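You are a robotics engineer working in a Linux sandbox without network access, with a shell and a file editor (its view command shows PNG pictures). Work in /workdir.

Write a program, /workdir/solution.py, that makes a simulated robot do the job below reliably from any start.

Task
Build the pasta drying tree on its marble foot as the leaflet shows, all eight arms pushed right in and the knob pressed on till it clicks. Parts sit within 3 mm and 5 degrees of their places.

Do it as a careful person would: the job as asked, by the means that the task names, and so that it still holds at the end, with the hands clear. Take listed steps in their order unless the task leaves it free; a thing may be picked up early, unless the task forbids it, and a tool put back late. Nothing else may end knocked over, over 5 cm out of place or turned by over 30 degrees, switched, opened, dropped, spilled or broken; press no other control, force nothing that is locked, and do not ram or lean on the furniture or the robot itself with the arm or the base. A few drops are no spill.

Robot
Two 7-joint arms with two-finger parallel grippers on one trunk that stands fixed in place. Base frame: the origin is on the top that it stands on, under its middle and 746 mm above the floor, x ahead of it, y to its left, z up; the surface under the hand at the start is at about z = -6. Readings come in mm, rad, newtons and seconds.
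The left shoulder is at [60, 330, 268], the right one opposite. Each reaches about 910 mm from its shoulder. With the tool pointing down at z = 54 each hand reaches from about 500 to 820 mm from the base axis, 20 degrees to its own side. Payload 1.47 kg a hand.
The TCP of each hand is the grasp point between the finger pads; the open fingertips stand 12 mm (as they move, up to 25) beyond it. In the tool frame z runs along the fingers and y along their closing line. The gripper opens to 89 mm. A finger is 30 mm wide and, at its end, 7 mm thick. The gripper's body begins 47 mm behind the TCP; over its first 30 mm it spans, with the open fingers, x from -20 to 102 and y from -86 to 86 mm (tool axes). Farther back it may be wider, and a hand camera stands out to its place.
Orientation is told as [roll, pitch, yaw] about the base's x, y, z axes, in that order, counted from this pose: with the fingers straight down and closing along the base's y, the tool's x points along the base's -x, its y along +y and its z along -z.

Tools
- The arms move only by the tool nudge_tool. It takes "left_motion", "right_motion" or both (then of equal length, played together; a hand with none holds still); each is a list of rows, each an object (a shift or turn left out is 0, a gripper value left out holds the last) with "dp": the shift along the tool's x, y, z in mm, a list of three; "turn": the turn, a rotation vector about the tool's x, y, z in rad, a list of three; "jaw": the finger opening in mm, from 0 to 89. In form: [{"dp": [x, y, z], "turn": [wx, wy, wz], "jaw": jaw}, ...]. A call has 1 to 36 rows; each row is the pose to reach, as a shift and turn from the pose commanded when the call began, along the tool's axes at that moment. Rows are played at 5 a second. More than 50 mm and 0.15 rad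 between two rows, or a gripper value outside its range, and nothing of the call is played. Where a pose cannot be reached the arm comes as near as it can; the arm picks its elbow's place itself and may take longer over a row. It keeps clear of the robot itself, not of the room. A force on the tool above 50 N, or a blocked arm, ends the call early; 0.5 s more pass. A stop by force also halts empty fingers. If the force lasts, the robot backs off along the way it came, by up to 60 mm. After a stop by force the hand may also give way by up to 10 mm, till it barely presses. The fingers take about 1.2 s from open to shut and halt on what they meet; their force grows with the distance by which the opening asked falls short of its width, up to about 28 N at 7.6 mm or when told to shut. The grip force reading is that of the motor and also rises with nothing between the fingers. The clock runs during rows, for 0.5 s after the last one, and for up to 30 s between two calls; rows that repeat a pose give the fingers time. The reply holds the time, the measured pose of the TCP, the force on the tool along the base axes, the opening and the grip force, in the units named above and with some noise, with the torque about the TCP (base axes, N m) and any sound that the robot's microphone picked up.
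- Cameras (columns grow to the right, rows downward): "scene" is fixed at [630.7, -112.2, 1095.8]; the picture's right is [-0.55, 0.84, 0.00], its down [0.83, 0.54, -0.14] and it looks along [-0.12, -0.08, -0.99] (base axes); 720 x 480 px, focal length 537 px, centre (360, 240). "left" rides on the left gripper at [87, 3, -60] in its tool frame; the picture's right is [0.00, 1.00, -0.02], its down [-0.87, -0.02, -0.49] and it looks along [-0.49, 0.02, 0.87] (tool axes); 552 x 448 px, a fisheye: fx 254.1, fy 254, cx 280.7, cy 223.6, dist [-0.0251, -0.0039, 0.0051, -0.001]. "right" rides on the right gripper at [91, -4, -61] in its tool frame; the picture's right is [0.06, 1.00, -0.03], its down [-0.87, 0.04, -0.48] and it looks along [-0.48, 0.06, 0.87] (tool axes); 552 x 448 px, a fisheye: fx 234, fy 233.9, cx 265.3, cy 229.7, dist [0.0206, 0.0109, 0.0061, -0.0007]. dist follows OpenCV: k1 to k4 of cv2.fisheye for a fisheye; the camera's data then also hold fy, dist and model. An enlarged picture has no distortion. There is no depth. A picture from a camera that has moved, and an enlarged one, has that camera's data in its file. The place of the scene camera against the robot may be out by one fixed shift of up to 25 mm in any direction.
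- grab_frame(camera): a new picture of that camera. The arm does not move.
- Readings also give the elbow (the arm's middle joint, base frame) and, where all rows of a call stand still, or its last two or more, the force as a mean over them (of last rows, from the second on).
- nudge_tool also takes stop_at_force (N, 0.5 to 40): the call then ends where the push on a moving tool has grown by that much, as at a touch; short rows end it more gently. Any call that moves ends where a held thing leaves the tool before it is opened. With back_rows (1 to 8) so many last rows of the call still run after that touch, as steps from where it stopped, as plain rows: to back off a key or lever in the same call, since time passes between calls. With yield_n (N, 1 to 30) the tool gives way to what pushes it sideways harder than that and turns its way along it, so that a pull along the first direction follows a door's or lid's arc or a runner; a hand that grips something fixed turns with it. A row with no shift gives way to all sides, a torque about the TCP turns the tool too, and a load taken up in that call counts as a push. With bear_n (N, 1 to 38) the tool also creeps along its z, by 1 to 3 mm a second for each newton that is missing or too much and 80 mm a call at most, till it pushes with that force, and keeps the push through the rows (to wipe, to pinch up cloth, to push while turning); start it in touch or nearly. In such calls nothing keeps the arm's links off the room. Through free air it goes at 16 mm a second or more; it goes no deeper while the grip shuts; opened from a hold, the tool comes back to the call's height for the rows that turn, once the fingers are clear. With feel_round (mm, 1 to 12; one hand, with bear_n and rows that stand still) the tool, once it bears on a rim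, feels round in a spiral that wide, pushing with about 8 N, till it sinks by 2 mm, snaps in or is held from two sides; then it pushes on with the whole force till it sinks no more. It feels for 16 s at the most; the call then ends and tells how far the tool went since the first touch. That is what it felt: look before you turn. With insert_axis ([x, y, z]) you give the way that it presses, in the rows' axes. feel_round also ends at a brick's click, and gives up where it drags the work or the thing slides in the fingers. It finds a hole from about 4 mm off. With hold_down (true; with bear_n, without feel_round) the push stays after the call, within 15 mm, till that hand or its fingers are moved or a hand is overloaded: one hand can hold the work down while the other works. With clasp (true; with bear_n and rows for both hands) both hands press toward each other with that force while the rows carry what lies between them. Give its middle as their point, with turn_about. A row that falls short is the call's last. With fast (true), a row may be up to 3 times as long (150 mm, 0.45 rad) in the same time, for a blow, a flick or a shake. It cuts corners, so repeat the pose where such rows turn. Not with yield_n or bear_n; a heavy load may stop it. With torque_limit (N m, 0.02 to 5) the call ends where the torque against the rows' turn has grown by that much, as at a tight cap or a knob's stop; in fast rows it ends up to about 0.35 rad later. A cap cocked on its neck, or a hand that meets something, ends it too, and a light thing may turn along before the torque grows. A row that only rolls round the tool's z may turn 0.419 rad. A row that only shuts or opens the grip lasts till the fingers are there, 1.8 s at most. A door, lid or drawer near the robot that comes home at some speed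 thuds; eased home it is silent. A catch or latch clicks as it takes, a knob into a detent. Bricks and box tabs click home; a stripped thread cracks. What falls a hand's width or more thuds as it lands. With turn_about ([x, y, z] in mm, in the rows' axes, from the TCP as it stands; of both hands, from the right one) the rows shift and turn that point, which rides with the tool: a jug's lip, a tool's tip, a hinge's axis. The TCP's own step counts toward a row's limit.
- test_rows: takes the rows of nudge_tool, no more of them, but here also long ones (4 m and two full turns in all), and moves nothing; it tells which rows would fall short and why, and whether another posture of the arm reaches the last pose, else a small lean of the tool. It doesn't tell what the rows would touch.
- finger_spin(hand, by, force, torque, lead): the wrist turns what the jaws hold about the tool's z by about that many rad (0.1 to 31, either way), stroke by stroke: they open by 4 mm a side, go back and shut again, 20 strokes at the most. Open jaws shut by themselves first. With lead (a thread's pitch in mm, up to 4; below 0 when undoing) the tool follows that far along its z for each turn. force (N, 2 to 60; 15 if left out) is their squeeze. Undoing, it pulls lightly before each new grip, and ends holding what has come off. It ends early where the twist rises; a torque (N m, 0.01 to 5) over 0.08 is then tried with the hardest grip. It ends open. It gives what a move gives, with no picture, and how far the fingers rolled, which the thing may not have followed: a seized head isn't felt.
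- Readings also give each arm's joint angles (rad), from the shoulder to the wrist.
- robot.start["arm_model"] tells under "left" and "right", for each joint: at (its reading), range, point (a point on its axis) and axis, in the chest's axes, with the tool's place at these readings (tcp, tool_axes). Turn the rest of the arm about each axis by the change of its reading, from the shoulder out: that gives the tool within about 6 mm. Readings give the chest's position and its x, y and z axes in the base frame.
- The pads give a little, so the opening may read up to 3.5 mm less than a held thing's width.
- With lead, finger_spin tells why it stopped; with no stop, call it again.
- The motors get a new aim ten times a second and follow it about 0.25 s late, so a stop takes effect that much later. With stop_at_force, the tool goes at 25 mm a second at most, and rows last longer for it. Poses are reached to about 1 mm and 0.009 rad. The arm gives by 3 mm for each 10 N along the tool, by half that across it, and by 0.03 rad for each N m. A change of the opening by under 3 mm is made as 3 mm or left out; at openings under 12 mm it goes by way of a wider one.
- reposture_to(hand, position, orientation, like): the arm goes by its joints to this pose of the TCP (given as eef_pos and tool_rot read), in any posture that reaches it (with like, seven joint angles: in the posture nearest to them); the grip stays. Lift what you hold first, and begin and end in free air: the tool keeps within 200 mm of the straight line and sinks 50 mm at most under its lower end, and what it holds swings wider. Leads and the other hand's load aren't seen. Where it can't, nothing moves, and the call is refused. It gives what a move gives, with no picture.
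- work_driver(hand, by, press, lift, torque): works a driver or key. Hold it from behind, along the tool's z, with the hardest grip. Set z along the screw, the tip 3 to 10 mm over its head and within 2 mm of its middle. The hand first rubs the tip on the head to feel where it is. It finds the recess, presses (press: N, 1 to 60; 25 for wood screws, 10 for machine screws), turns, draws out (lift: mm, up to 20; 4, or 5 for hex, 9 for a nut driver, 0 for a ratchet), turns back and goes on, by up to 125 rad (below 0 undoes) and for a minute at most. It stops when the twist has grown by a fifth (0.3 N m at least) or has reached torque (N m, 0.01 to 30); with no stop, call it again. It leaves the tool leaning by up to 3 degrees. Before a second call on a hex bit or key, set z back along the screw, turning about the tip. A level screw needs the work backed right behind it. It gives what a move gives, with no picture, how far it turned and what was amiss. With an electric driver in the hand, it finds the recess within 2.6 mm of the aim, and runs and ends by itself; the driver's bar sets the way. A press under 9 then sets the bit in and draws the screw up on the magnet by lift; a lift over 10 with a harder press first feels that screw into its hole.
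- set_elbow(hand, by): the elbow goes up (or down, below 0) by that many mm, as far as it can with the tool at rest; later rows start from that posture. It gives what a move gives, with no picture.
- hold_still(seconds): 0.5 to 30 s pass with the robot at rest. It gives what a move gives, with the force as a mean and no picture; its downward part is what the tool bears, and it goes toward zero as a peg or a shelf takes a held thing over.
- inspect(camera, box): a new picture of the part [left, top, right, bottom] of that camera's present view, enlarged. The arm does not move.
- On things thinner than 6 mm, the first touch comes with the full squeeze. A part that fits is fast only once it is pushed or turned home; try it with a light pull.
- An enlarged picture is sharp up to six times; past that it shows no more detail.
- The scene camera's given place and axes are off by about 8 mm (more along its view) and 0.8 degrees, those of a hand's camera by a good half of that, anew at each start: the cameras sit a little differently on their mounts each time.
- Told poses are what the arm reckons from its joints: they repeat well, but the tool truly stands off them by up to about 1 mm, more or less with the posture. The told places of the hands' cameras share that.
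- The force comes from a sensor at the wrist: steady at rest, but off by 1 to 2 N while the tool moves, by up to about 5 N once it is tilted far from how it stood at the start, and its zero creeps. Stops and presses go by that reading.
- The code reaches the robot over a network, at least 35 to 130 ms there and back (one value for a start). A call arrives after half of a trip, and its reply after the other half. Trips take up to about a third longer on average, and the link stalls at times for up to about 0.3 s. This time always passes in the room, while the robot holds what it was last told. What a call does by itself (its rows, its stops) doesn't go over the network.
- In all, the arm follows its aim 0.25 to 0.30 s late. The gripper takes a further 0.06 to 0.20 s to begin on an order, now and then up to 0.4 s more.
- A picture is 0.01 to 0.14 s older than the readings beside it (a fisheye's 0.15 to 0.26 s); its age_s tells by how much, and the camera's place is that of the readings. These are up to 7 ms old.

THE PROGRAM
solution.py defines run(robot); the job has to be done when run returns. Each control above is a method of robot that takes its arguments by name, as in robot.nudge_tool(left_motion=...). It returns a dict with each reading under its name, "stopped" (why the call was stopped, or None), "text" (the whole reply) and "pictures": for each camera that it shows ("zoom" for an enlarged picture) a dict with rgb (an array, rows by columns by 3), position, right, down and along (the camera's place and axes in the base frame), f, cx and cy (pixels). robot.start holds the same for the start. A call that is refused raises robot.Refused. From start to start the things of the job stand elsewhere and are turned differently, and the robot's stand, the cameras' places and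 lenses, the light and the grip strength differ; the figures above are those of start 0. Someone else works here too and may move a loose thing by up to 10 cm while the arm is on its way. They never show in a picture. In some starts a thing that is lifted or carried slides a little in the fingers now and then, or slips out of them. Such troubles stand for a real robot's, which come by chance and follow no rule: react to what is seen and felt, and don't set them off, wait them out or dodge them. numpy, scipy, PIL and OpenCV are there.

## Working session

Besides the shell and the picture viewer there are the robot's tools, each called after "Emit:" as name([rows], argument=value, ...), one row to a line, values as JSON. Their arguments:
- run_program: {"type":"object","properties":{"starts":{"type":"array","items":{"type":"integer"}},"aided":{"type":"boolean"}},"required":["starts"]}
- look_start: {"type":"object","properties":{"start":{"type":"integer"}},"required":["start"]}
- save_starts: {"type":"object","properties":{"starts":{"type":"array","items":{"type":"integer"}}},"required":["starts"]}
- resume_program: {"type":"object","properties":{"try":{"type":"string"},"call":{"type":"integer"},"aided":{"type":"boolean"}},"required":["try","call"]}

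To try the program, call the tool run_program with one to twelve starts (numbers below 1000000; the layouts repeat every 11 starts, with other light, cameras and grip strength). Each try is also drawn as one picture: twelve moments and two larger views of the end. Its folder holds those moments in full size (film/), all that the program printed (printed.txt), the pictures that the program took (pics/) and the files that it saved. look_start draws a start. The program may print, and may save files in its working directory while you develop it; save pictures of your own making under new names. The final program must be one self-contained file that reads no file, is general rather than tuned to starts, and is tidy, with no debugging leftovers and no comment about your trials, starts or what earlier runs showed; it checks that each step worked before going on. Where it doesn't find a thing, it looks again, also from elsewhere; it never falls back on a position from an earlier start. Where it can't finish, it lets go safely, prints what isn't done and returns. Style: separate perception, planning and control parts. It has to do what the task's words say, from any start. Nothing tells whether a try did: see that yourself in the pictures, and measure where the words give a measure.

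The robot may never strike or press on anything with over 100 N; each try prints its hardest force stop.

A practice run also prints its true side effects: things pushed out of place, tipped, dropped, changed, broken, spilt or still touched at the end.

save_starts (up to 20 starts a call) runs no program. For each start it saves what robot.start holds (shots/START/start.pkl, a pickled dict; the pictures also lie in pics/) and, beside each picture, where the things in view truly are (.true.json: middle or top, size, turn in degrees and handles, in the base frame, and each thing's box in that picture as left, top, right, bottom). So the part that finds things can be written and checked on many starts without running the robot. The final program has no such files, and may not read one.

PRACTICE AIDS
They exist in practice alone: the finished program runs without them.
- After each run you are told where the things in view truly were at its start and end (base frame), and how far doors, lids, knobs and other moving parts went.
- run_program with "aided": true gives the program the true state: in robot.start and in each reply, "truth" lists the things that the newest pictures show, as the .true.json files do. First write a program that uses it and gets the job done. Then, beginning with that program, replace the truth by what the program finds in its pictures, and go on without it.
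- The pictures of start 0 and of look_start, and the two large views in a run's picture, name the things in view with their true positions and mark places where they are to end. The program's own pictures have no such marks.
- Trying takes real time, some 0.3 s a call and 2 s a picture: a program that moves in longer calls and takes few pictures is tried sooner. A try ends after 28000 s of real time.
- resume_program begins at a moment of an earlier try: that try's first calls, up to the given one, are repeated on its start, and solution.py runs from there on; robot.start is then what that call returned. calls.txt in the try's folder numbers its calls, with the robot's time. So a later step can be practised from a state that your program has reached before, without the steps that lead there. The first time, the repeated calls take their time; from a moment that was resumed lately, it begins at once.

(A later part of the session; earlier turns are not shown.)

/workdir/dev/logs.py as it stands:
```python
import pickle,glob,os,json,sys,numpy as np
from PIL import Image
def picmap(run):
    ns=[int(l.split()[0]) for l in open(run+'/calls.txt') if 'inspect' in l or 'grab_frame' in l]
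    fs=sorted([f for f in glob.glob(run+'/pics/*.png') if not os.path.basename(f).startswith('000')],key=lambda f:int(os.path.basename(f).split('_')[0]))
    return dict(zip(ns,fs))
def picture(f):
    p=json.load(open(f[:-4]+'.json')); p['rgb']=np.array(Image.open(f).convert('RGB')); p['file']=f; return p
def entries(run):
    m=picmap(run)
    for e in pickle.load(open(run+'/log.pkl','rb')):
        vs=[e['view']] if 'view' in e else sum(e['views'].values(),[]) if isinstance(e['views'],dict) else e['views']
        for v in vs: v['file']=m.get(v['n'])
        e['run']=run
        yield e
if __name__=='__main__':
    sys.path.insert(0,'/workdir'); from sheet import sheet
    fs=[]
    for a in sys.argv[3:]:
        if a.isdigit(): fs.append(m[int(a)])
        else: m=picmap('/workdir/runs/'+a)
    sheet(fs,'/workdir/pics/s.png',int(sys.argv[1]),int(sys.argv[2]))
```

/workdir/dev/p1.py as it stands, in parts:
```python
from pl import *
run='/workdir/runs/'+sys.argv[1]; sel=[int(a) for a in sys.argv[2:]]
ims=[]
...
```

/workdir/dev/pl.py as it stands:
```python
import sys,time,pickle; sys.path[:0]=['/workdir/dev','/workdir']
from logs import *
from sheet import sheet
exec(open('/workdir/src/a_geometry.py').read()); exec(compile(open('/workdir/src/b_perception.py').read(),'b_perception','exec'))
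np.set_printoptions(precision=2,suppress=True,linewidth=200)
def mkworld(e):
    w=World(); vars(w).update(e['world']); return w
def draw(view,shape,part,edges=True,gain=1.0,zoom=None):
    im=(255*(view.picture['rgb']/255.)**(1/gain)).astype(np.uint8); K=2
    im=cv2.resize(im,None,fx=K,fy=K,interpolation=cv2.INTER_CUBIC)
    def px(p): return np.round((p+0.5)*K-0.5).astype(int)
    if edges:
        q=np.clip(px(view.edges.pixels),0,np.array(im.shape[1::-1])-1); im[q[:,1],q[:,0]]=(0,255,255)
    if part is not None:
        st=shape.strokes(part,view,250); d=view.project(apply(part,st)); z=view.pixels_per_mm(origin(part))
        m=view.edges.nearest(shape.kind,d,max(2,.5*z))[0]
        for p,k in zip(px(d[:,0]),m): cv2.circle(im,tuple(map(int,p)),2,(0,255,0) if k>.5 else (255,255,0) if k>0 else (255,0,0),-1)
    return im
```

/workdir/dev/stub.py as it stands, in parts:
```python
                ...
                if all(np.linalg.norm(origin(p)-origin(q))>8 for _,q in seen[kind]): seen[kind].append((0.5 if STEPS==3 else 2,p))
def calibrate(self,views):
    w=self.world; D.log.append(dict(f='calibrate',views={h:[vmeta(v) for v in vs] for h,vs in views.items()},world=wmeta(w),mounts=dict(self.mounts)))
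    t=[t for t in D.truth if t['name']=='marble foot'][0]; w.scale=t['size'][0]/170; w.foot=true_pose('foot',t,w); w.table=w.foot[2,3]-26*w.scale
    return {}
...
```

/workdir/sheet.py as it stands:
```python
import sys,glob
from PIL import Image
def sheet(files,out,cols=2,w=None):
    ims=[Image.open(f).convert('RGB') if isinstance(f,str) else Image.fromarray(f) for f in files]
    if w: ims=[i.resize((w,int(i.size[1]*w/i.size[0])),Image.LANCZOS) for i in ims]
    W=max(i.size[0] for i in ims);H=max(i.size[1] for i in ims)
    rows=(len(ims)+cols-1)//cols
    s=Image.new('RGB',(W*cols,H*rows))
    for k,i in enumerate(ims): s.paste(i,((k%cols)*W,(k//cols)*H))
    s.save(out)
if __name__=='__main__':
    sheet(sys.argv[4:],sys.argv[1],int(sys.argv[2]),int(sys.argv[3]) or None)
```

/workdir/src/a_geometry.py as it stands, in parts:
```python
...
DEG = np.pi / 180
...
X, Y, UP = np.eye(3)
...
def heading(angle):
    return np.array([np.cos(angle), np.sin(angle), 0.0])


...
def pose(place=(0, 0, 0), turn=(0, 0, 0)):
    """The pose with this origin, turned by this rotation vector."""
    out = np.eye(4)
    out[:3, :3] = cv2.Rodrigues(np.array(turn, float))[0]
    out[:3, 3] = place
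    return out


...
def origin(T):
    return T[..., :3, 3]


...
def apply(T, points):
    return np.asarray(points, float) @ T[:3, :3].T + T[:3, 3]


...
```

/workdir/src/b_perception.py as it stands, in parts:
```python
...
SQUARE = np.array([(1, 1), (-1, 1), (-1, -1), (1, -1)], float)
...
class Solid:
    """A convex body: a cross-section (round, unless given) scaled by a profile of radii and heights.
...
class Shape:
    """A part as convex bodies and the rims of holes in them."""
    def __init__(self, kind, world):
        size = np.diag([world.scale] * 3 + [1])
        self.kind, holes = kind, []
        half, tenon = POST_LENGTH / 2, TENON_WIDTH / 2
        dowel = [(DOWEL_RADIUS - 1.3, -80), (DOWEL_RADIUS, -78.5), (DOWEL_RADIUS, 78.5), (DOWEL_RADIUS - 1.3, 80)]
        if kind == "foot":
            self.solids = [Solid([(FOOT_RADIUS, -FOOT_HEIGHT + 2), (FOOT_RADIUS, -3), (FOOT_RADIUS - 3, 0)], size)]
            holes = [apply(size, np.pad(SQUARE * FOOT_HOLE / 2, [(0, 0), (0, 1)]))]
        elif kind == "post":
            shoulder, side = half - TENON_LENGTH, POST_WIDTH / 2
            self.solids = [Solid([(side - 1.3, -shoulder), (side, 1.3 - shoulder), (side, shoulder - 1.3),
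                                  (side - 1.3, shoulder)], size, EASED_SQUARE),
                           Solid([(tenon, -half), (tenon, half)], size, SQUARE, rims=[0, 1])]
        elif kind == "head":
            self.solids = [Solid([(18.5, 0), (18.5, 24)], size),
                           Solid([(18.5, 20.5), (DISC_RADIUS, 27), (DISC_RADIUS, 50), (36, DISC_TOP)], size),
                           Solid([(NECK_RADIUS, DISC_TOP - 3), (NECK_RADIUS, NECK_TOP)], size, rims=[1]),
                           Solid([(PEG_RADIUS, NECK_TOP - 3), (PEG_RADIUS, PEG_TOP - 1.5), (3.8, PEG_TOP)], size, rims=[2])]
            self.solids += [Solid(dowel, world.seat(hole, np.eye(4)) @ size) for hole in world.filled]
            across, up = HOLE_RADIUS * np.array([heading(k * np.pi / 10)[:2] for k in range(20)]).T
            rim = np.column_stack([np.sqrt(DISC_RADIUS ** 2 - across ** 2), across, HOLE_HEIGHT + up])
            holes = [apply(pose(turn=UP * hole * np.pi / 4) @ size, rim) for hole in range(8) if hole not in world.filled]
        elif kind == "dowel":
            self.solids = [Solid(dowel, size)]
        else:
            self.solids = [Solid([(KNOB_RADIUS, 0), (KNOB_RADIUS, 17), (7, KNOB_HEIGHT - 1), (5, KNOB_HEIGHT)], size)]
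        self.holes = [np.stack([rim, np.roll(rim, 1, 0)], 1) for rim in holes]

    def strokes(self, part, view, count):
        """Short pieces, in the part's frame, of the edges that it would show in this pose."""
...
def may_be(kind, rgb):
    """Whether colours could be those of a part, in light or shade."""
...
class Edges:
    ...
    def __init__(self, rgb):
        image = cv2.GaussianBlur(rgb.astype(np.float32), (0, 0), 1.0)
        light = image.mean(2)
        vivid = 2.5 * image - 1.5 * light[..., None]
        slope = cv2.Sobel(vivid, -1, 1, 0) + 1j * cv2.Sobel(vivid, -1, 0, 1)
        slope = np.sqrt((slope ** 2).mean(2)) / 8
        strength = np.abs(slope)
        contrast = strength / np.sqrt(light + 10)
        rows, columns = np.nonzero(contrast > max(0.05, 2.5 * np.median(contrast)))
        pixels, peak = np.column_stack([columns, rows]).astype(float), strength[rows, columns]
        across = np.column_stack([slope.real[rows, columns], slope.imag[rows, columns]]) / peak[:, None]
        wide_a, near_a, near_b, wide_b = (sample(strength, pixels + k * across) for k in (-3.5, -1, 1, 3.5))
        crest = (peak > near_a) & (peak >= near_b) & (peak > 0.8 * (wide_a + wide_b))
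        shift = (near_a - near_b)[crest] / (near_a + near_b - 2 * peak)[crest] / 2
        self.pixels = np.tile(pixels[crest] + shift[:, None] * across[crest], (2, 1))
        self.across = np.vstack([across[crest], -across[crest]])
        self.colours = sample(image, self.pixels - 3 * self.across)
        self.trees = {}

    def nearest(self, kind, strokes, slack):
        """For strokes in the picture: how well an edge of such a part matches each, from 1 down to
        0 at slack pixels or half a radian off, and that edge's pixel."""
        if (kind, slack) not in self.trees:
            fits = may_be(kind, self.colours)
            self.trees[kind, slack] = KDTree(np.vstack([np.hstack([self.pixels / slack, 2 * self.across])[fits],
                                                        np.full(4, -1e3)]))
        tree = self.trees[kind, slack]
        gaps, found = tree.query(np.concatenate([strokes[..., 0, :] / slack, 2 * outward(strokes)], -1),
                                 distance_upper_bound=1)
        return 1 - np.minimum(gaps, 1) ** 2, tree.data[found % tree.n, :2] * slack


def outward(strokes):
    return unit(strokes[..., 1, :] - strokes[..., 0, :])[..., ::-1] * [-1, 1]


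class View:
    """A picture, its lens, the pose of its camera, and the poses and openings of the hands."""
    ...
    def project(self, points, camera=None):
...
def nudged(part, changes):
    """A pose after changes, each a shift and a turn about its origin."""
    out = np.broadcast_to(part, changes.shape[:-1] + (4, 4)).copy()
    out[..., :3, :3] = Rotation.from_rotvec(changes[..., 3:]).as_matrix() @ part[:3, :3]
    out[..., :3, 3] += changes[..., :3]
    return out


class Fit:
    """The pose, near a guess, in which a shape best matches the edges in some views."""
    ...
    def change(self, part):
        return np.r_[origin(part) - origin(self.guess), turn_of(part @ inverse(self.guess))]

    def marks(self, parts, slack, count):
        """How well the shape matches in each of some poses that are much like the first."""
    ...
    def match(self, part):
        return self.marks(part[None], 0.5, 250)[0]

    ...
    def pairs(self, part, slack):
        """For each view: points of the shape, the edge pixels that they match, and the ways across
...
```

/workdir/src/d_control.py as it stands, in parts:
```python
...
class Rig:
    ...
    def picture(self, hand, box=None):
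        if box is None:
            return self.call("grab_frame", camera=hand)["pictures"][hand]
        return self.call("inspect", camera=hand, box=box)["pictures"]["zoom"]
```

View /workdir/pics/s.png

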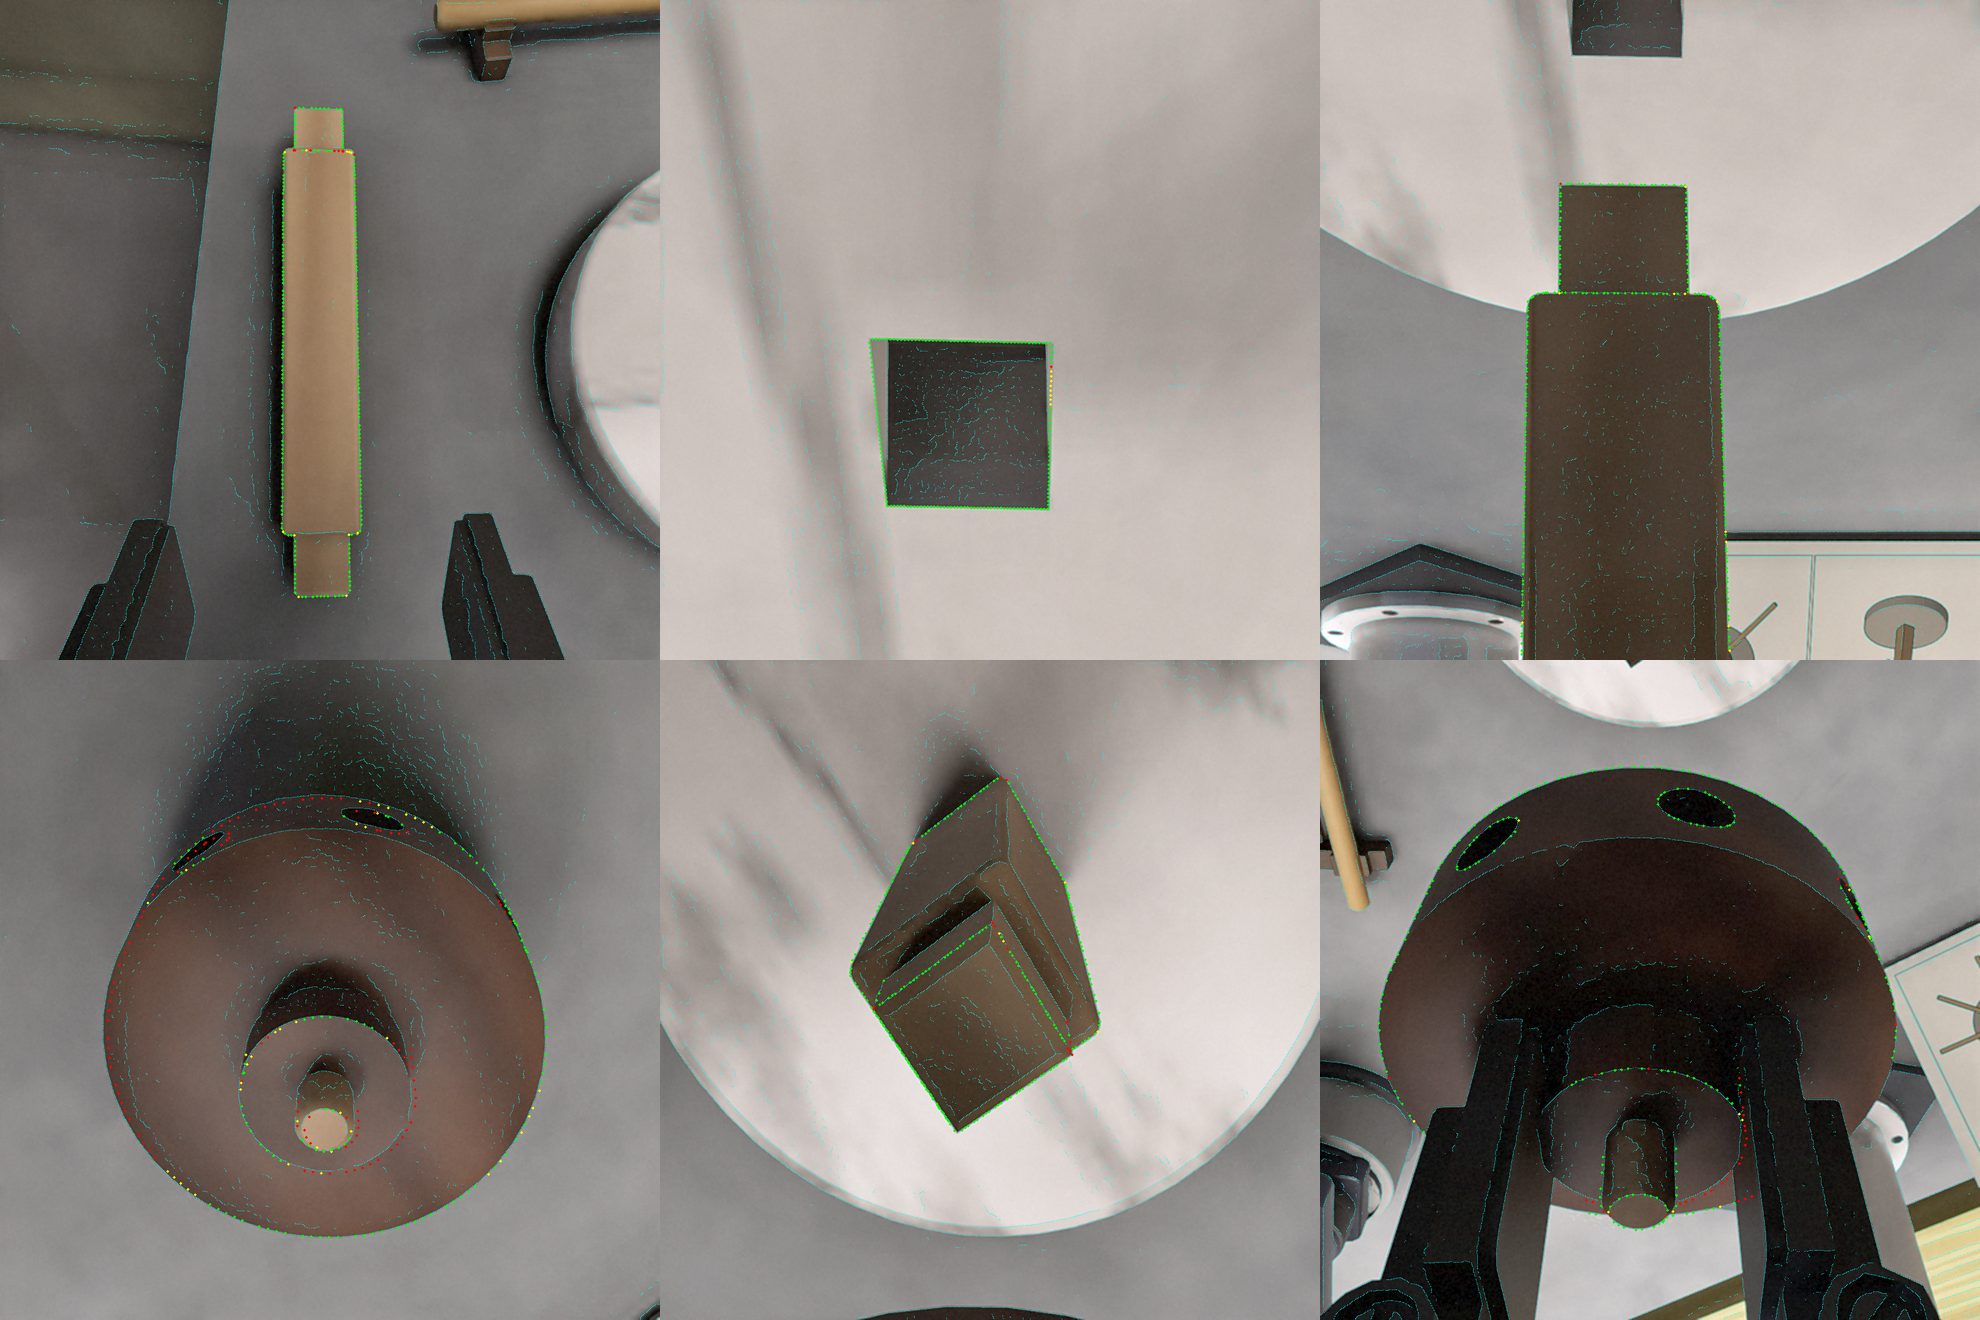

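```bash
cd /workdir; cat >> dev/pl.py <<'E'
def oldviews(e):
    vs=[]
    for v in e['views']:
        if e['how']=='held':
            h=min(e['jaws'],key=lambda h:e['jaws'][h]); hands=[(np.eye(4),e['jaws'][h])]
        else:
            h=min(e['tools'],key=lambda h:np.linalg.norm(origin(e['tools'][h])-origin(v['tool']))); hands=[(v['tool'],e['jaws'][h])]
        vs.append(View(picture(v['file']),v['camera'],hands))
    return vs
E
cat > dev/p2.py <<'E'
from pl import *
kind=sys.argv[1]
def build(P,w):
    sh=Shape(kind,w); size=np.diag([w.scale]*3+[1]); g=P.get
    if kind=='head':
        sh.solids=[Solid([(18.5, 0), (18.5, 24)], size),Solid([(18.5,20.5),(40,g('zl')),(40,g('zu')),(g('r3'),g('z3')),(15,g('z4'))],size,rims=[2]),
          Solid([(g('rn'),50),(g('rn'),66)],size,rims=[1]),Solid([(g('rp'),63),(g('rp'),g('zp'))],size,rims=[1])]
        sh.solids+=[Solid([(g('rd'),-10),(g('rd'),138)],size@pose(turn=UP*h*np.pi/4)@pose([40,0,g('zd')],Y*(np.pi/2-g('rise')*DEG))) for h in w.filled]
        a,u=np.array([heading(k*np.pi/10)[:2] for k in range(20)]).T; a=a*g('rh'); u=u*g('rv')
        rim=np.column_stack([np.sqrt(1600-a**2),a,g('zh')+u])
        sh.holes=[np.stack([r,np.roll(r,1,0)],1) for r in [apply(pose(turn=UP*h*np.pi/4)@size,rim) for h in range(8) if h not in w.filled]]
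    if kind=='knob': sh.solids=[Solid([(g('r0'),0),(14,g('z0')),(14,g('z1')),(g('r2'),g('z2')),(g('r3'),g('z3'))],size)]
    if kind=='dowel': sh.solids=[Solid([(g('r0'),-80),(g('r'),-80+g('c')),(g('r'),80-g('c')),(g('r0'),80)],size,rims=[0,3])]
    if kind=='foot':
        sh.solids=[Solid([(85,-g('h')),(85,-g('b')),(85-g('c'),0)],size)]; r=apply(size,np.pad(SQUARE*g('w'),[(0,0),(0,1)])); sh.holes=[np.stack([r,np.roll(r,1,0)],1)]
    if kind=='post':
        e=1-g('e')/13; E=np.array([(1,e),(e,1),(-e,1),(-1,e),(-1,-e),(-e,-1),(e,-1),(1,-e)]); s,z,c=g('s'),g('z'),g('c')
        sh.solids=[Solid([(s-c,-z),(s,c-z),(s,z-c),(s-c,z)],size,E),Solid([(g('t')-g('tc'),-90),(g('t'),-90+g('tz')),(g('t'),90-g('tz')),(g('t')-g('tc'),90)],size,SQUARE,rims=[1,2])]
    return sh
P={'head':dict(zl=27,zu=50,r3=30,z3=53,z4=55,rn=15,rp=4.8,zp=77,rd=5.5,zd=39,rise=6,rh=5.65,rv=5.65,zh=39),'knob':dict(r0=13.5,z0=.6,z1=17,r2=7,z2=28,r3=5,z3=29),
 'dowel':dict(r0=4.2,r=5.5,c=1.5),'foot':dict(h=24,b=3,c=3,w=9.3),'post':dict(e=1.3,s=13,z=70,c=1.3,t=9,tc=1,tz=1)}[kind]
data=[]
for run in sys.argv[2:]:
  for e in entries('/workdir/runs/'+run):
    w=mkworld(e)
    if e['f']=='calibrate' and kind=='foot':
        for v in sum(e['views'].values(),[]):
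            t=[t for t in v['truth'] or [] if t['name']=='marble foot']
            if not t: continue
            t=t[0]; w.scale=t['size'][0]/170; g=pose(np.array(t['centre'])+UP*13,UP*t['yaw']*DEG); vw=View(picture(v['file']),v['camera'],[(v['tool'],89)])
            data.append((w,Fit(build(P,w),g,[vw],(7,7,7,2,2,2))))
    if e['f']!='fit' or e['kind']!=kind: continue
    for v in oldviews(e):
        f=Fit(build(P,w),e['guess'],[v],(6,6,6,1.2,1.2,3)); data.append((w,f))
print([round(f.match(f.part),2) for w,f in data])
data=[d for d in data if d[1].match(d[1].part)>.45][:24]
def score(P,commit=False,slack=.7):
    t=0
    for w,f in data:
        f.shape=build(P,w); p=f.part
        for _ in range(2 if commit else 1):
            (pts,pix,ac),=f.pairs(p,slack*1.3)
            r=least_squares(lambda c:np.r_[c*.3,((f.views[0].project(apply(nudged(f.guess,c*f.spread),pts))-pix)*ac).sum(1)],f.change(p)/f.spread,method='lm',max_nfev=3); p=nudged(f.guess,r.x*f.spread)
        t+=f.marks(p[None],slack,1400)[0]
        if commit: f.part=p
    return t/len(data)
for step,slack in((1,1.5),(.6,1),(.4,.7),(.25,.5),(.15,.4),(.1,.35),(.05,.35)):
    b=score(P,True,slack)
    for k in P:
        for d in(step,-step):
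            moved=False
            while True:
                Q=dict(P); Q[k]+=d; s=score(Q,False,slack) if Q[k]>0.01 else 0
                if s>b+1e-4: P=Q; b=max(s,score(P,True,slack)); moved=True
                else: break
            if moved: break
    print(round(b,3),{k:round(v,2) for k,v in P.items()},flush=True)
sheet([draw(f.views[0],build(P,w),f.part,gain=1.5) for w,f in data[::max(1,len(data)//6)][:6]],f'/workdir/pics/s_{kind}.png',3,640)
E
export OMP_NUM_THREADS=1 OPENBLAS_NUM_THREADS=1; (timeout 560 python3 dev/p2.py head 023_start6 > /tmp/h.txt 2>&1 &) ; for k in knob post; do python3 dev/p2.py $k 023_start6 024_start11 024_start12; done; python3 dev/p2.py dowel 023_start6;  python3 dev/p2.py foot 023_start6 024_start11 024_start12; sleep 20; cat /tmp/h.txt
```

```text
[np.float64(0.84), np.float64(0.85), np.float64(0.45), np.float64(0.83), np.float64(0.86), np.float64(0.92), np.float64(0.55), np.float64(0.49), np.float64(0.53), np.float64(0.86), np.float64(0.85), np.float64(0.66)]
0.911 {'r0': 9.5, 'z0': 0.6, 'z1': 19, 'r2': 7, 'z2': 28, 'r3': 6, 'z3': 29}
0.883 {'r0': 9.5, 'z0': 2.4, 'z1': 19, 'r2': 7, 'z2': 28, 'r3': 6, 'z3': 28.4}
0.848 {'r0': 9.9, 'z0': 2.4, 'z1': 19, 'r2': 7, 'z2': 28, 'r3': 6, 'z3': 28.4}
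0.805 {'r0': 10.15, 'z0': 2.4, 'z1': 19, 'r2': 7, 'z2': 28, 'r3': 6, 'z3': 28.15}
0.773 {'r0': 10.3, 'z0': 2.55, 'z1': 19, 'r2': 7.15, 'z2': 28, 'r3': 6, 'z3': 28.15}
0.75 {'r0': 10.3, 'z0': 2.55, 'z1': 19, 'r2': 7.15, 'z2': 28, 'r3': 6, 'z3': 28.15}
0.75 {'r0': 10.3, 'z0': 2.55, 'z1': 19, 'r2': 7.15, 'z2': 28, 'r3': 6, 'z3': 28.15}
[np.float64(0.9), np.float64(0.84), np.float64(0.93), np.float64(0.85), np.float64(0.83), np.float64(0.82), np.float64(0.91), np.float64(0.9), np.float64(0.83), np.float64(0.81), np.float64(0.95), np.float64(0.81)]
0.94 {'e': 1.3, 's': 13, 'z': 70, 'c': 1.3, 't': 9, 'tc': 2, 'tz': 1}
0.91 {'e': 1.3, 's': 13, 'z': 70, 'c': 1.3, 't': 9, 'tc': 2.6, 'tz': 1}
0.89 {'e': 1.3, 's': 13, 'z': 70, 'c': 1.3, 't': 9, 'tc': 2.6, 'tz': 0.2}
0.883 {'e': 1.3, 's': 13, 'z': 70.25, 'c': 1.05, 't': 9, 'tc': 2.6, 'tz': 0.2}
0.876 {'e': 1.45, 's': 13, 'z': 70.4, 'c': 1.05, 't': 9, 'tc': 2.6, 'tz': 0.05}
0.877 {'e': 1.45, 's': 13, 'z': 70.4, 'c': 0.95, 't': 9.1, 'tc': 2.6, 'tz': 0.15}
0.877 {'e': 1.5, 's': 13, 'z': 70.4, 'c': 0.85, 't': 9.05, 'tc': 2.6, 'tz': 0.05}
[np.float64(0.82), np.float64(0.87), np.float64(0.85), np.float64(0.87), np.float64(0.71), np.float64(0.86), np.float64(0.85), np.float64(0.87), np.float64(0.83), np.float64(0.87), np.float64(0.81), np.float64(0.88), np.float64(0.86), np.float64(0.9), np.float64(0.89), np.float64(0.87), np.float64(0.73), np.float64(0.84), np.float64(0.85), np.float64(0.81), np.float64(0.78), np.float64(0.83), np.float64(0.78), np.float64(0.77), np.float64(0.84), np.float64(0.86), np.float64(0.87), np.float64(0.89), np.float64(0.84), np.float64(0.91), np.float64(0.89), np.float64(0.84)]
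0.918 {'r0': 4.2, 'r': 5.5, 'c': 2.5}
0.891 {'r0': 4.2, 'r': 5.5, 'c': 1.9}
0.863 {'r0': 4.2, 'r': 5.5, 'c': 1.9}
0.855 {'r0': 3.95, 'r': 5.5, 'c': 2.15}
0.856 {'r0': 3.95, 'r': 5.35, 'c': 2.0}
0.857 {'r0': 3.85, 'r': 5.35, 'c': 2.0}
0.858 {'r0': 3.85, 'r': 5.35, 'c': 2.0}
[np.float64(0.89), np.float64(0.89), np.float64(0.87), np.float64(0.84), np.float64(0.93), np.float64(0.92), np.float64(0.85), np.float64(0.88), np.float64(0.86), np.float64(0.88), np.float64(0.9), np.float64(0.88), np.float64(0.85), np.float64(0.92), np.float64(0.78), np.float64(0.8), np.float64(0.8), np.float64(0.83), np.float64(0.84), np.float64(0.85), np.float64(0.93), np.float64(0.89), np.float64(0.93), np.float64(0.89), np.float64(0.94), np.float64(0.9), np.float64(0.92), np.float64(0.88), np.float64(0.87), np.float64(0.88)]
0.937 {'h': 25, 'b': 3, 'c': 4, 'w': 9.3}
0.904 {'h': 25, 'b': 3, 'c': 4, 'w': 9.3}
0.879 {'h': 24.6, 'b': 3, 'c': 4, 'w': 9.3}
0.882 {'h': 24.6, 'b': 3, 'c': 4, 'w': 9.05}
0.882 {'h': 24.6, 'b': 3, 'c': 4, 'w': 9.2}
0.883 {'h': 24.6, 'b': 3, 'c': 4, 'w': 9.1}
0.883 {'h': 24.5, 'b': 3, 'c': 4, 'w': 9.1}
[np.float64(0.73), np.float64(0.69), np.float64(0.68), np.float64(0.7), np.float64(0.66), np.float64(0.68), np.float64(0.65), np.float64(0.59), np.float64(0.61), np.float64(0.64), np.float64(0.59), np.float64(0.59), np.float64(0.61), np.float64(0.49), np.float64(0.55), np.float64(0.47), np.float64(0.56), np.float64(0.5), np.float64(0.54), np.float64(0.53), np.float64(0.53)]
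0.793 {'zl': 28, 'zu': 50, 'r3': 31, 'z3': 53, 'z4': 58, 'rn': 15, 'rp': 3.8, 'zp': 77, 'rd': 5.5, 'zd': 40, 'rise': 5, 'rh': 5.65, 'rv': 5.65, 'zh': 39}
0.731 {'zl': 28, 'zu': 50, 'r3': 31, 'z3': 53, 'z4': 58.6, 'rn': 14.4, 'rp': 3.8, 'zp': 77, 'rd': 5.5, 'zd': 39.4, 'rise': 6.2, 'rh': 5.65, 'rv': 5.65, 'zh': 39.6}
0.68 {'zl': 27.6, 'zu': 50, 'r3': 31.8, 'z3': 53, 'z4': 58.6, 'rn': 14.8, 'rp': 3.8, 'zp': 77, 'rd': 5.5, 'zd': 39.4, 'rise': 6.2, 'rh': 5.25, 'rv': 5.65, 'zh': 39.2}
0.679 {'zl': 27.6, 'zu': 50.25, 'r3': 31.8, 'z3': 53, 'z4': 58.6, 'rn': 14.55, 'rp': 3.55, 'zp': 77.25, 'rd': 5.25, 'zd': 39.65, 'rise': 6.2, 'rh': 5.5, 'rv': 5.65, 'zh': 39.45}
0.689 {'zl': 27.9, 'zu': 50.25, 'r3': 31.8, 'z3': 53, 'z4': 58.6, 'rn': 14.7, 'rp': 3.7, 'zp': 77.25, 'rd': 5.25, 'zd': 39.65, 'rise': 6.2, 'rh': 5.5, 'rv': 5.65, 'zh': 39.45}
0.689 {'zl': 27.8, 'zu': 50.25, 'r3': 31.9, 'z3': 53, 'z4': 58.6, 'rn': 14.6, 'rp': 3.7, 'zp': 77.25, 'rd': 5.25, 'zd': 39.65, 'rise': 6.2, 'rh': 5.5, 'rv': 5.65, 'zh': 39.45}
0.69 {'zl': 27.8, 'zu': 50.25, 'r3': 31.9, 'z3': 53, 'z4': 58.6, 'rn': 14.7, 'rp': 3.7, 'zp': 77.25, 'rd': 5.3, 'zd': 39.65, 'rise': 6.15, 'rh': 5.5, 'rv': 5.65, 'zh': 39.45}
```

View /workdir/pics/s_head.png

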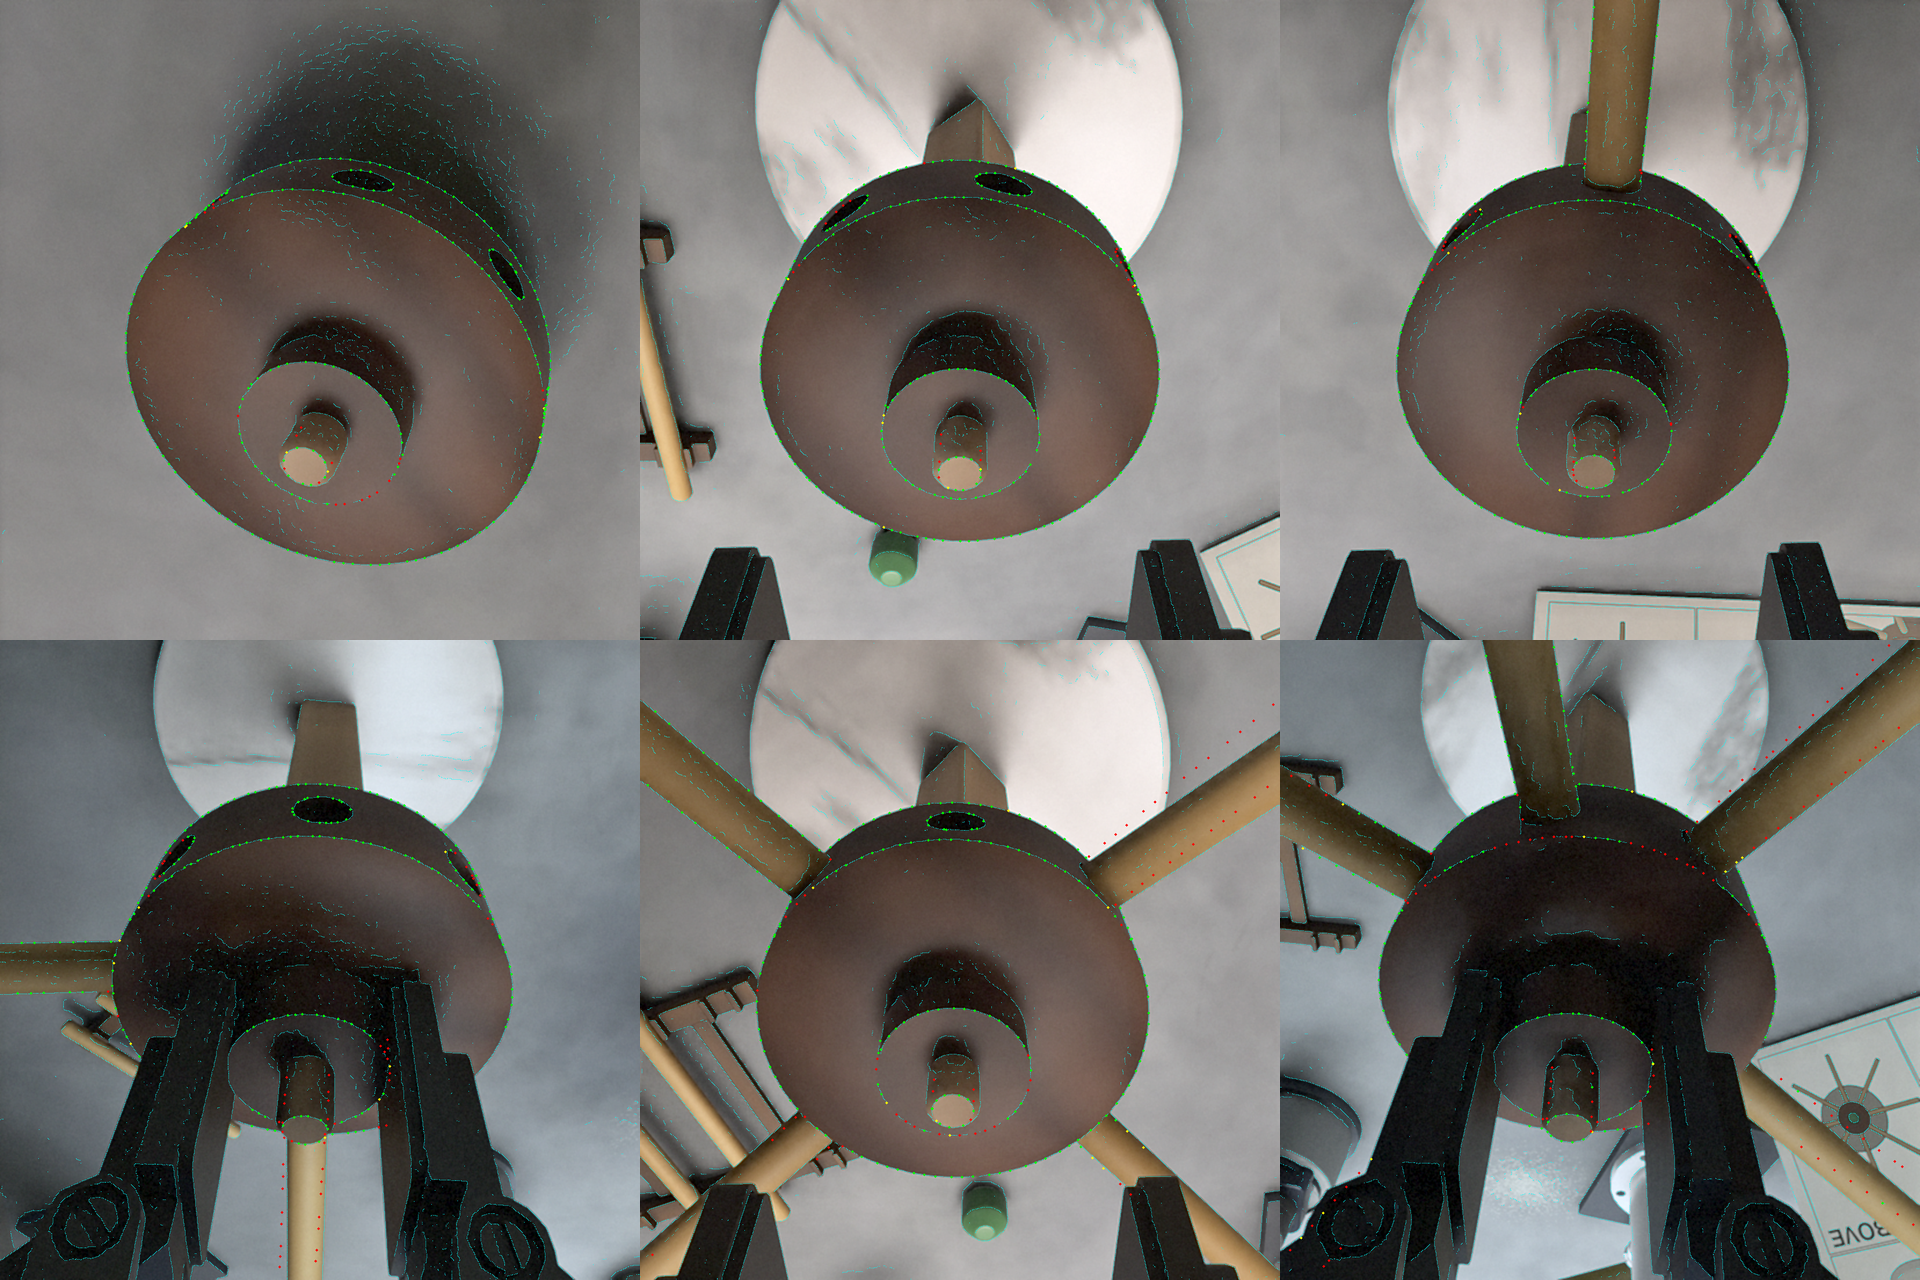

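View /workdir/pics/s_knob.png

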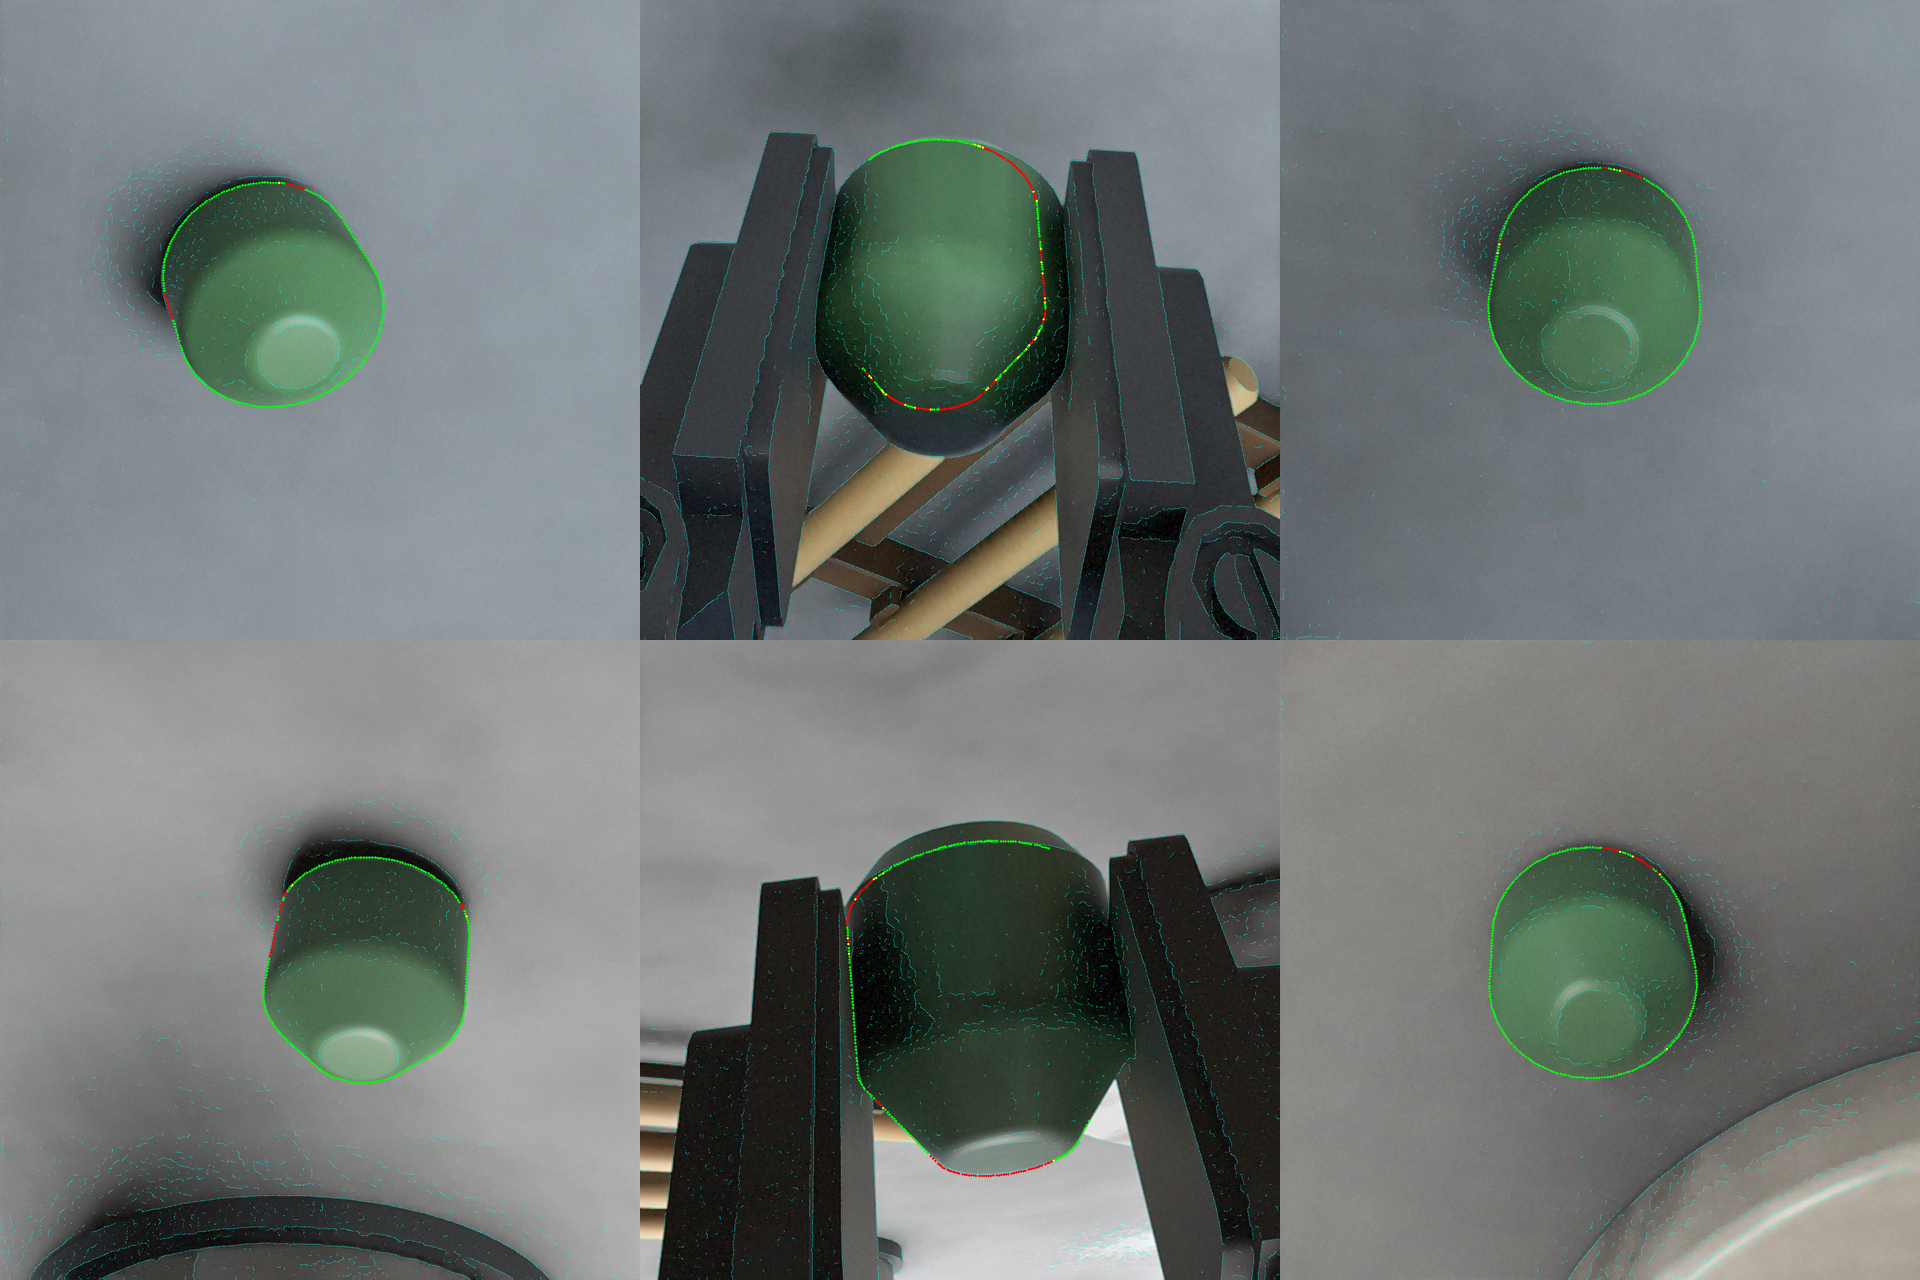

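```bash
cd /workdir; python3 - <<'E'
s=open('src/b_perception.py').read()
s=s.replace('''    if kind == "foot":
        return np.abs(orange) < 0.45
    return dark | (green > 0.1 if kind == "knob" else orange > (-0.05 if kind == "head" else 0.3))''','''    return dark | {"foot": np.abs(orange) < 0.5, "knob": green > -0.2, "head": orange > -0.3}.get(kind, orange > 0.25)''')
s=s.replace('''        rows, columns = np.nonzero(contrast > max(0.05, 2.5 * np.median(contrast)))
''','''        faintness = max(0.05, 2.5 * np.median(contrast)) / (contrast + 1e-6)
        rows, columns = np.nonzero(faintness < 1)
''')
s=s.replace('''        self.colours = sample''','''        self.doubt = np.tile(0.95 * faintness[rows, columns][crest], 2)
        self.colours = sample''')
s=s.replace('''            fits = may_be(kind, self.colours)
            self.trees[kind, slack] = KDTree(np.vstack([np.hstack([self.pixels / slack, 2 * self.across])[fits],
                                                        np.full(4, -1e3)]))
        tree = self.trees[kind, slack]
        gaps, found = tree.query(np.concatenate([strokes[..., 0, :] / slack, 2 * outward(strokes)], -1),
                                 distance_upper_bound=1)
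''','''            keys = np.column_stack([self.pixels / slack, 2 * self.across, self.doubt])
            self.trees[kind, slack] = KDTree(np.vstack([keys[may_be(kind, self.colours)], np.full(5, -1e3)]))
        tree, starts = self.trees[kind, slack], strokes[..., 0, :]
        gaps, found = tree.query(np.concatenate([starts / slack, 2 * outward(strokes), 0 * starts[..., :1]], -1),
                                 distance_upper_bound=1)
''')
open('src/b_perception.py','w').write(s)
s=open('dev/p2.py').read()
s=s.replace("r0=13.5,z0=.6,z1=17,r2=7,z2=28,r3=5,z3=29","r0=11.5,z0=3.5,z1=19.5,r2=7,z2=28.3,r3=5.5,z3=29").replace("(6,6,6,1.2,1.2,3)","(6,6,6,1.,1.,3)")
s=s.replace("for v in oldviews(e):","for v in oldviews(e):\n        if kind=='knob': v.fingers=[]\n        if kind=='head' and len(w.filled)>2: continue")
s=s.replace("Solid([(g('rp'),63),(g('rp'),g('zp'))],size,rims=[1])]","Solid([(g('rp'),63),(g('rp'),g('zq')),(g('rq'),g('zp'))],size,rims=[2])]")
s=s.replace("zl=27,zu=50,r3=30,z3=53,z4=55,rn=15,rp=4.8,zp=77,rd=5.5,zd=39,rise=6,rh=5.65,rv=5.65,zh=39","zl=27.8,zu=50.25,r3=30,z3=52.5,z4=55,rn=14.7,rp=4.7,zq=75,rq=3.5,zp=77.2,rd=5.4,zd=39.5,rise=6,rh=5.5,rv=5.65,zh=39.4")
open('dev/p2.py','w').write(s)
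E
export OMP_NUM_THREADS=1 OPENBLAS_NUM_THREADS=1; (timeout 560 python3 dev/p2.py head 023_start6 024_start11 024_start12 > /tmp/h.txt 2>&1 ) & python3 dev/p2.py knob 023_start6 024_start11 024_start12; wait; cat /tmp/h.txt; ls runs/024_start14/pics/*.png | wc -l
```

```text
[np.float64(0.84), np.float64(0.84), np.float64(0.72), np.float64(0.77), np.float64(0.83), np.float64(0.67), np.float64(0.88), np.float64(0.89), np.float64(0.75), np.float64(0.78), np.float64(0.81), np.float64(0.66)]
0.909 {'r0': 11.5, 'z0': 3.5, 'z1': 19.5, 'r2': 7, 'z2': 28.3, 'r3': 5.5, 'z3': 29}
0.883 {'r0': 11.5, 'z0': 2.9, 'z1': 20.1, 'r2': 7, 'z2': 28.3, 'r3': 6.1, 'z3': 29}
0.849 {'r0': 11.5, 'z0': 3.3, 'z1': 20.1, 'r2': 7, 'z2': 28.3, 'r3': 6.1, 'z3': 29}
0.807 {'r0': 11.5, 'z0': 3.3, 'z1': 19.85, 'r2': 7, 'z2': 28.3, 'r3': 6.1, 'z3': 29}
0.77 {'r0': 11.5, 'z0': 3.3, 'z1': 19.85, 'r2': 7, 'z2': 28.3, 'r3': 6.1, 'z3': 29}
0.744 {'r0': 11.5, 'z0': 3.3, 'z1': 19.85, 'r2': 7, 'z2': 28.3, 'r3': 6.1, 'z3': 29}
0.744 {'r0': 11.5, 'z0': 3.3, 'z1': 19.85, 'r2': 7, 'z2': 28.3, 'r3': 6.1, 'z3': 29}
[np.float64(0.77), np.float64(0.75), np.float64(0.73), np.float64(0.77), np.float64(0.7), np.float64(0.7), np.float64(0.73), np.float64(0.64), np.float64(0.65), np.float64(0.66), np.float64(0.78), np.float64(0.71), np.float64(0.7), np.float64(0.75), np.float64(0.76), np.float64(0.72), np.float64(0.77), np.float64(0.76), np.float64(0.73), np.float64(0.62), np.float64(0.78), np.float64(0.79), np.float64(0.73), np.float64(0.7), np.float64(0.8), np.float64(0.76), np.float64(0.73), np.float64(0.75), np.float64(0.64), np.float64(0.73), np.float64(0.64), np.float64(0.72), np.float64(0.64)]
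0.833 {'zl': 27.8, 'zu': 50.25, 'r3': 30, 'z3': 52.5, 'z4': 56, 'rn': 14.7, 'rp': 4.7, 'zq': 76, 'rq': 3.5, 'zp': 77.2, 'rd': 5.4, 'zd': 39.5, 'rise': 6, 'rh': 5.5, 'rv': 5.65, 'zh': 39.4}
0.795 {'zl': 27.8, 'zu': 50.25, 'r3': 30, 'z3': 52.5, 'z4': 56, 'rn': 14.7, 'rp': 4.7, 'zq': 76, 'rq': 3.5, 'zp': 77.2, 'rd': 5.4, 'zd': 38.9, 'rise': 6, 'rh': 5.5, 'rv': 5.65, 'zh': 39.4}
0.761 {'zl': 27.8, 'zu': 50.25, 'r3': 30, 'z3': 52.5, 'z4': 56, 'rn': 14.7, 'rp': 4.7, 'zq': 76, 'rq': 3.9, 'zp': 77.2, 'rd': 5.4, 'zd': 38.5, 'rise': 6, 'rh': 5.5, 'rv': 5.65, 'zh': 39.4}
0.745 {'zl': 27.8, 'zu': 50.25, 'r3': 30.25, 'z3': 52.5, 'z4': 56, 'rn': 14.7, 'rp': 4.7, 'zq': 76, 'rq': 3.65, 'zp': 77.2, 'rd': 5.4, 'zd': 38.5, 'rise': 6.25, 'rh': 5.5, 'rv': 5.65, 'zh': 39.4}
0.745 {'zl': 27.8, 'zu': 50.25, 'r3': 30.4, 'z3': 52.5, 'z4': 56.15, 'rn': 14.7, 'rp': 4.7, 'zq': 76, 'rq': 3.65, 'zp': 77.2, 'rd': 5.4, 'zd': 38.5, 'rise': 6.25, 'rh': 5.5, 'rv': 5.65, 'zh': 39.55}
0.749 {'zl': 27.9, 'zu': 50.25, 'r3': 30.4, 'z3': 52.5, 'z4': 56.15, 'rn': 14.7, 'rp': 4.8, 'zq': 75.8, 'rq': 3.65, 'zp': 77.2, 'rd': 5.4, 'zd': 38.5, 'rise': 6.25, 'rh': 5.5, 'rv': 5.65, 'zh': 39.55}
0.752 {'zl': 27.9, 'zu': 50.25, 'r3': 30.4, 'z3': 52.5, 'z4': 56.15, 'rn': 14.65, 'rp': 4.8, 'zq': 75.8, 'rq': 3.7, 'zp': 77.25, 'rd': 5.4, 'zd': 38.55, 'rise': 6.25, 'rh': 5.5, 'rv': 5.65, 'zh': 39.55}
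29
```

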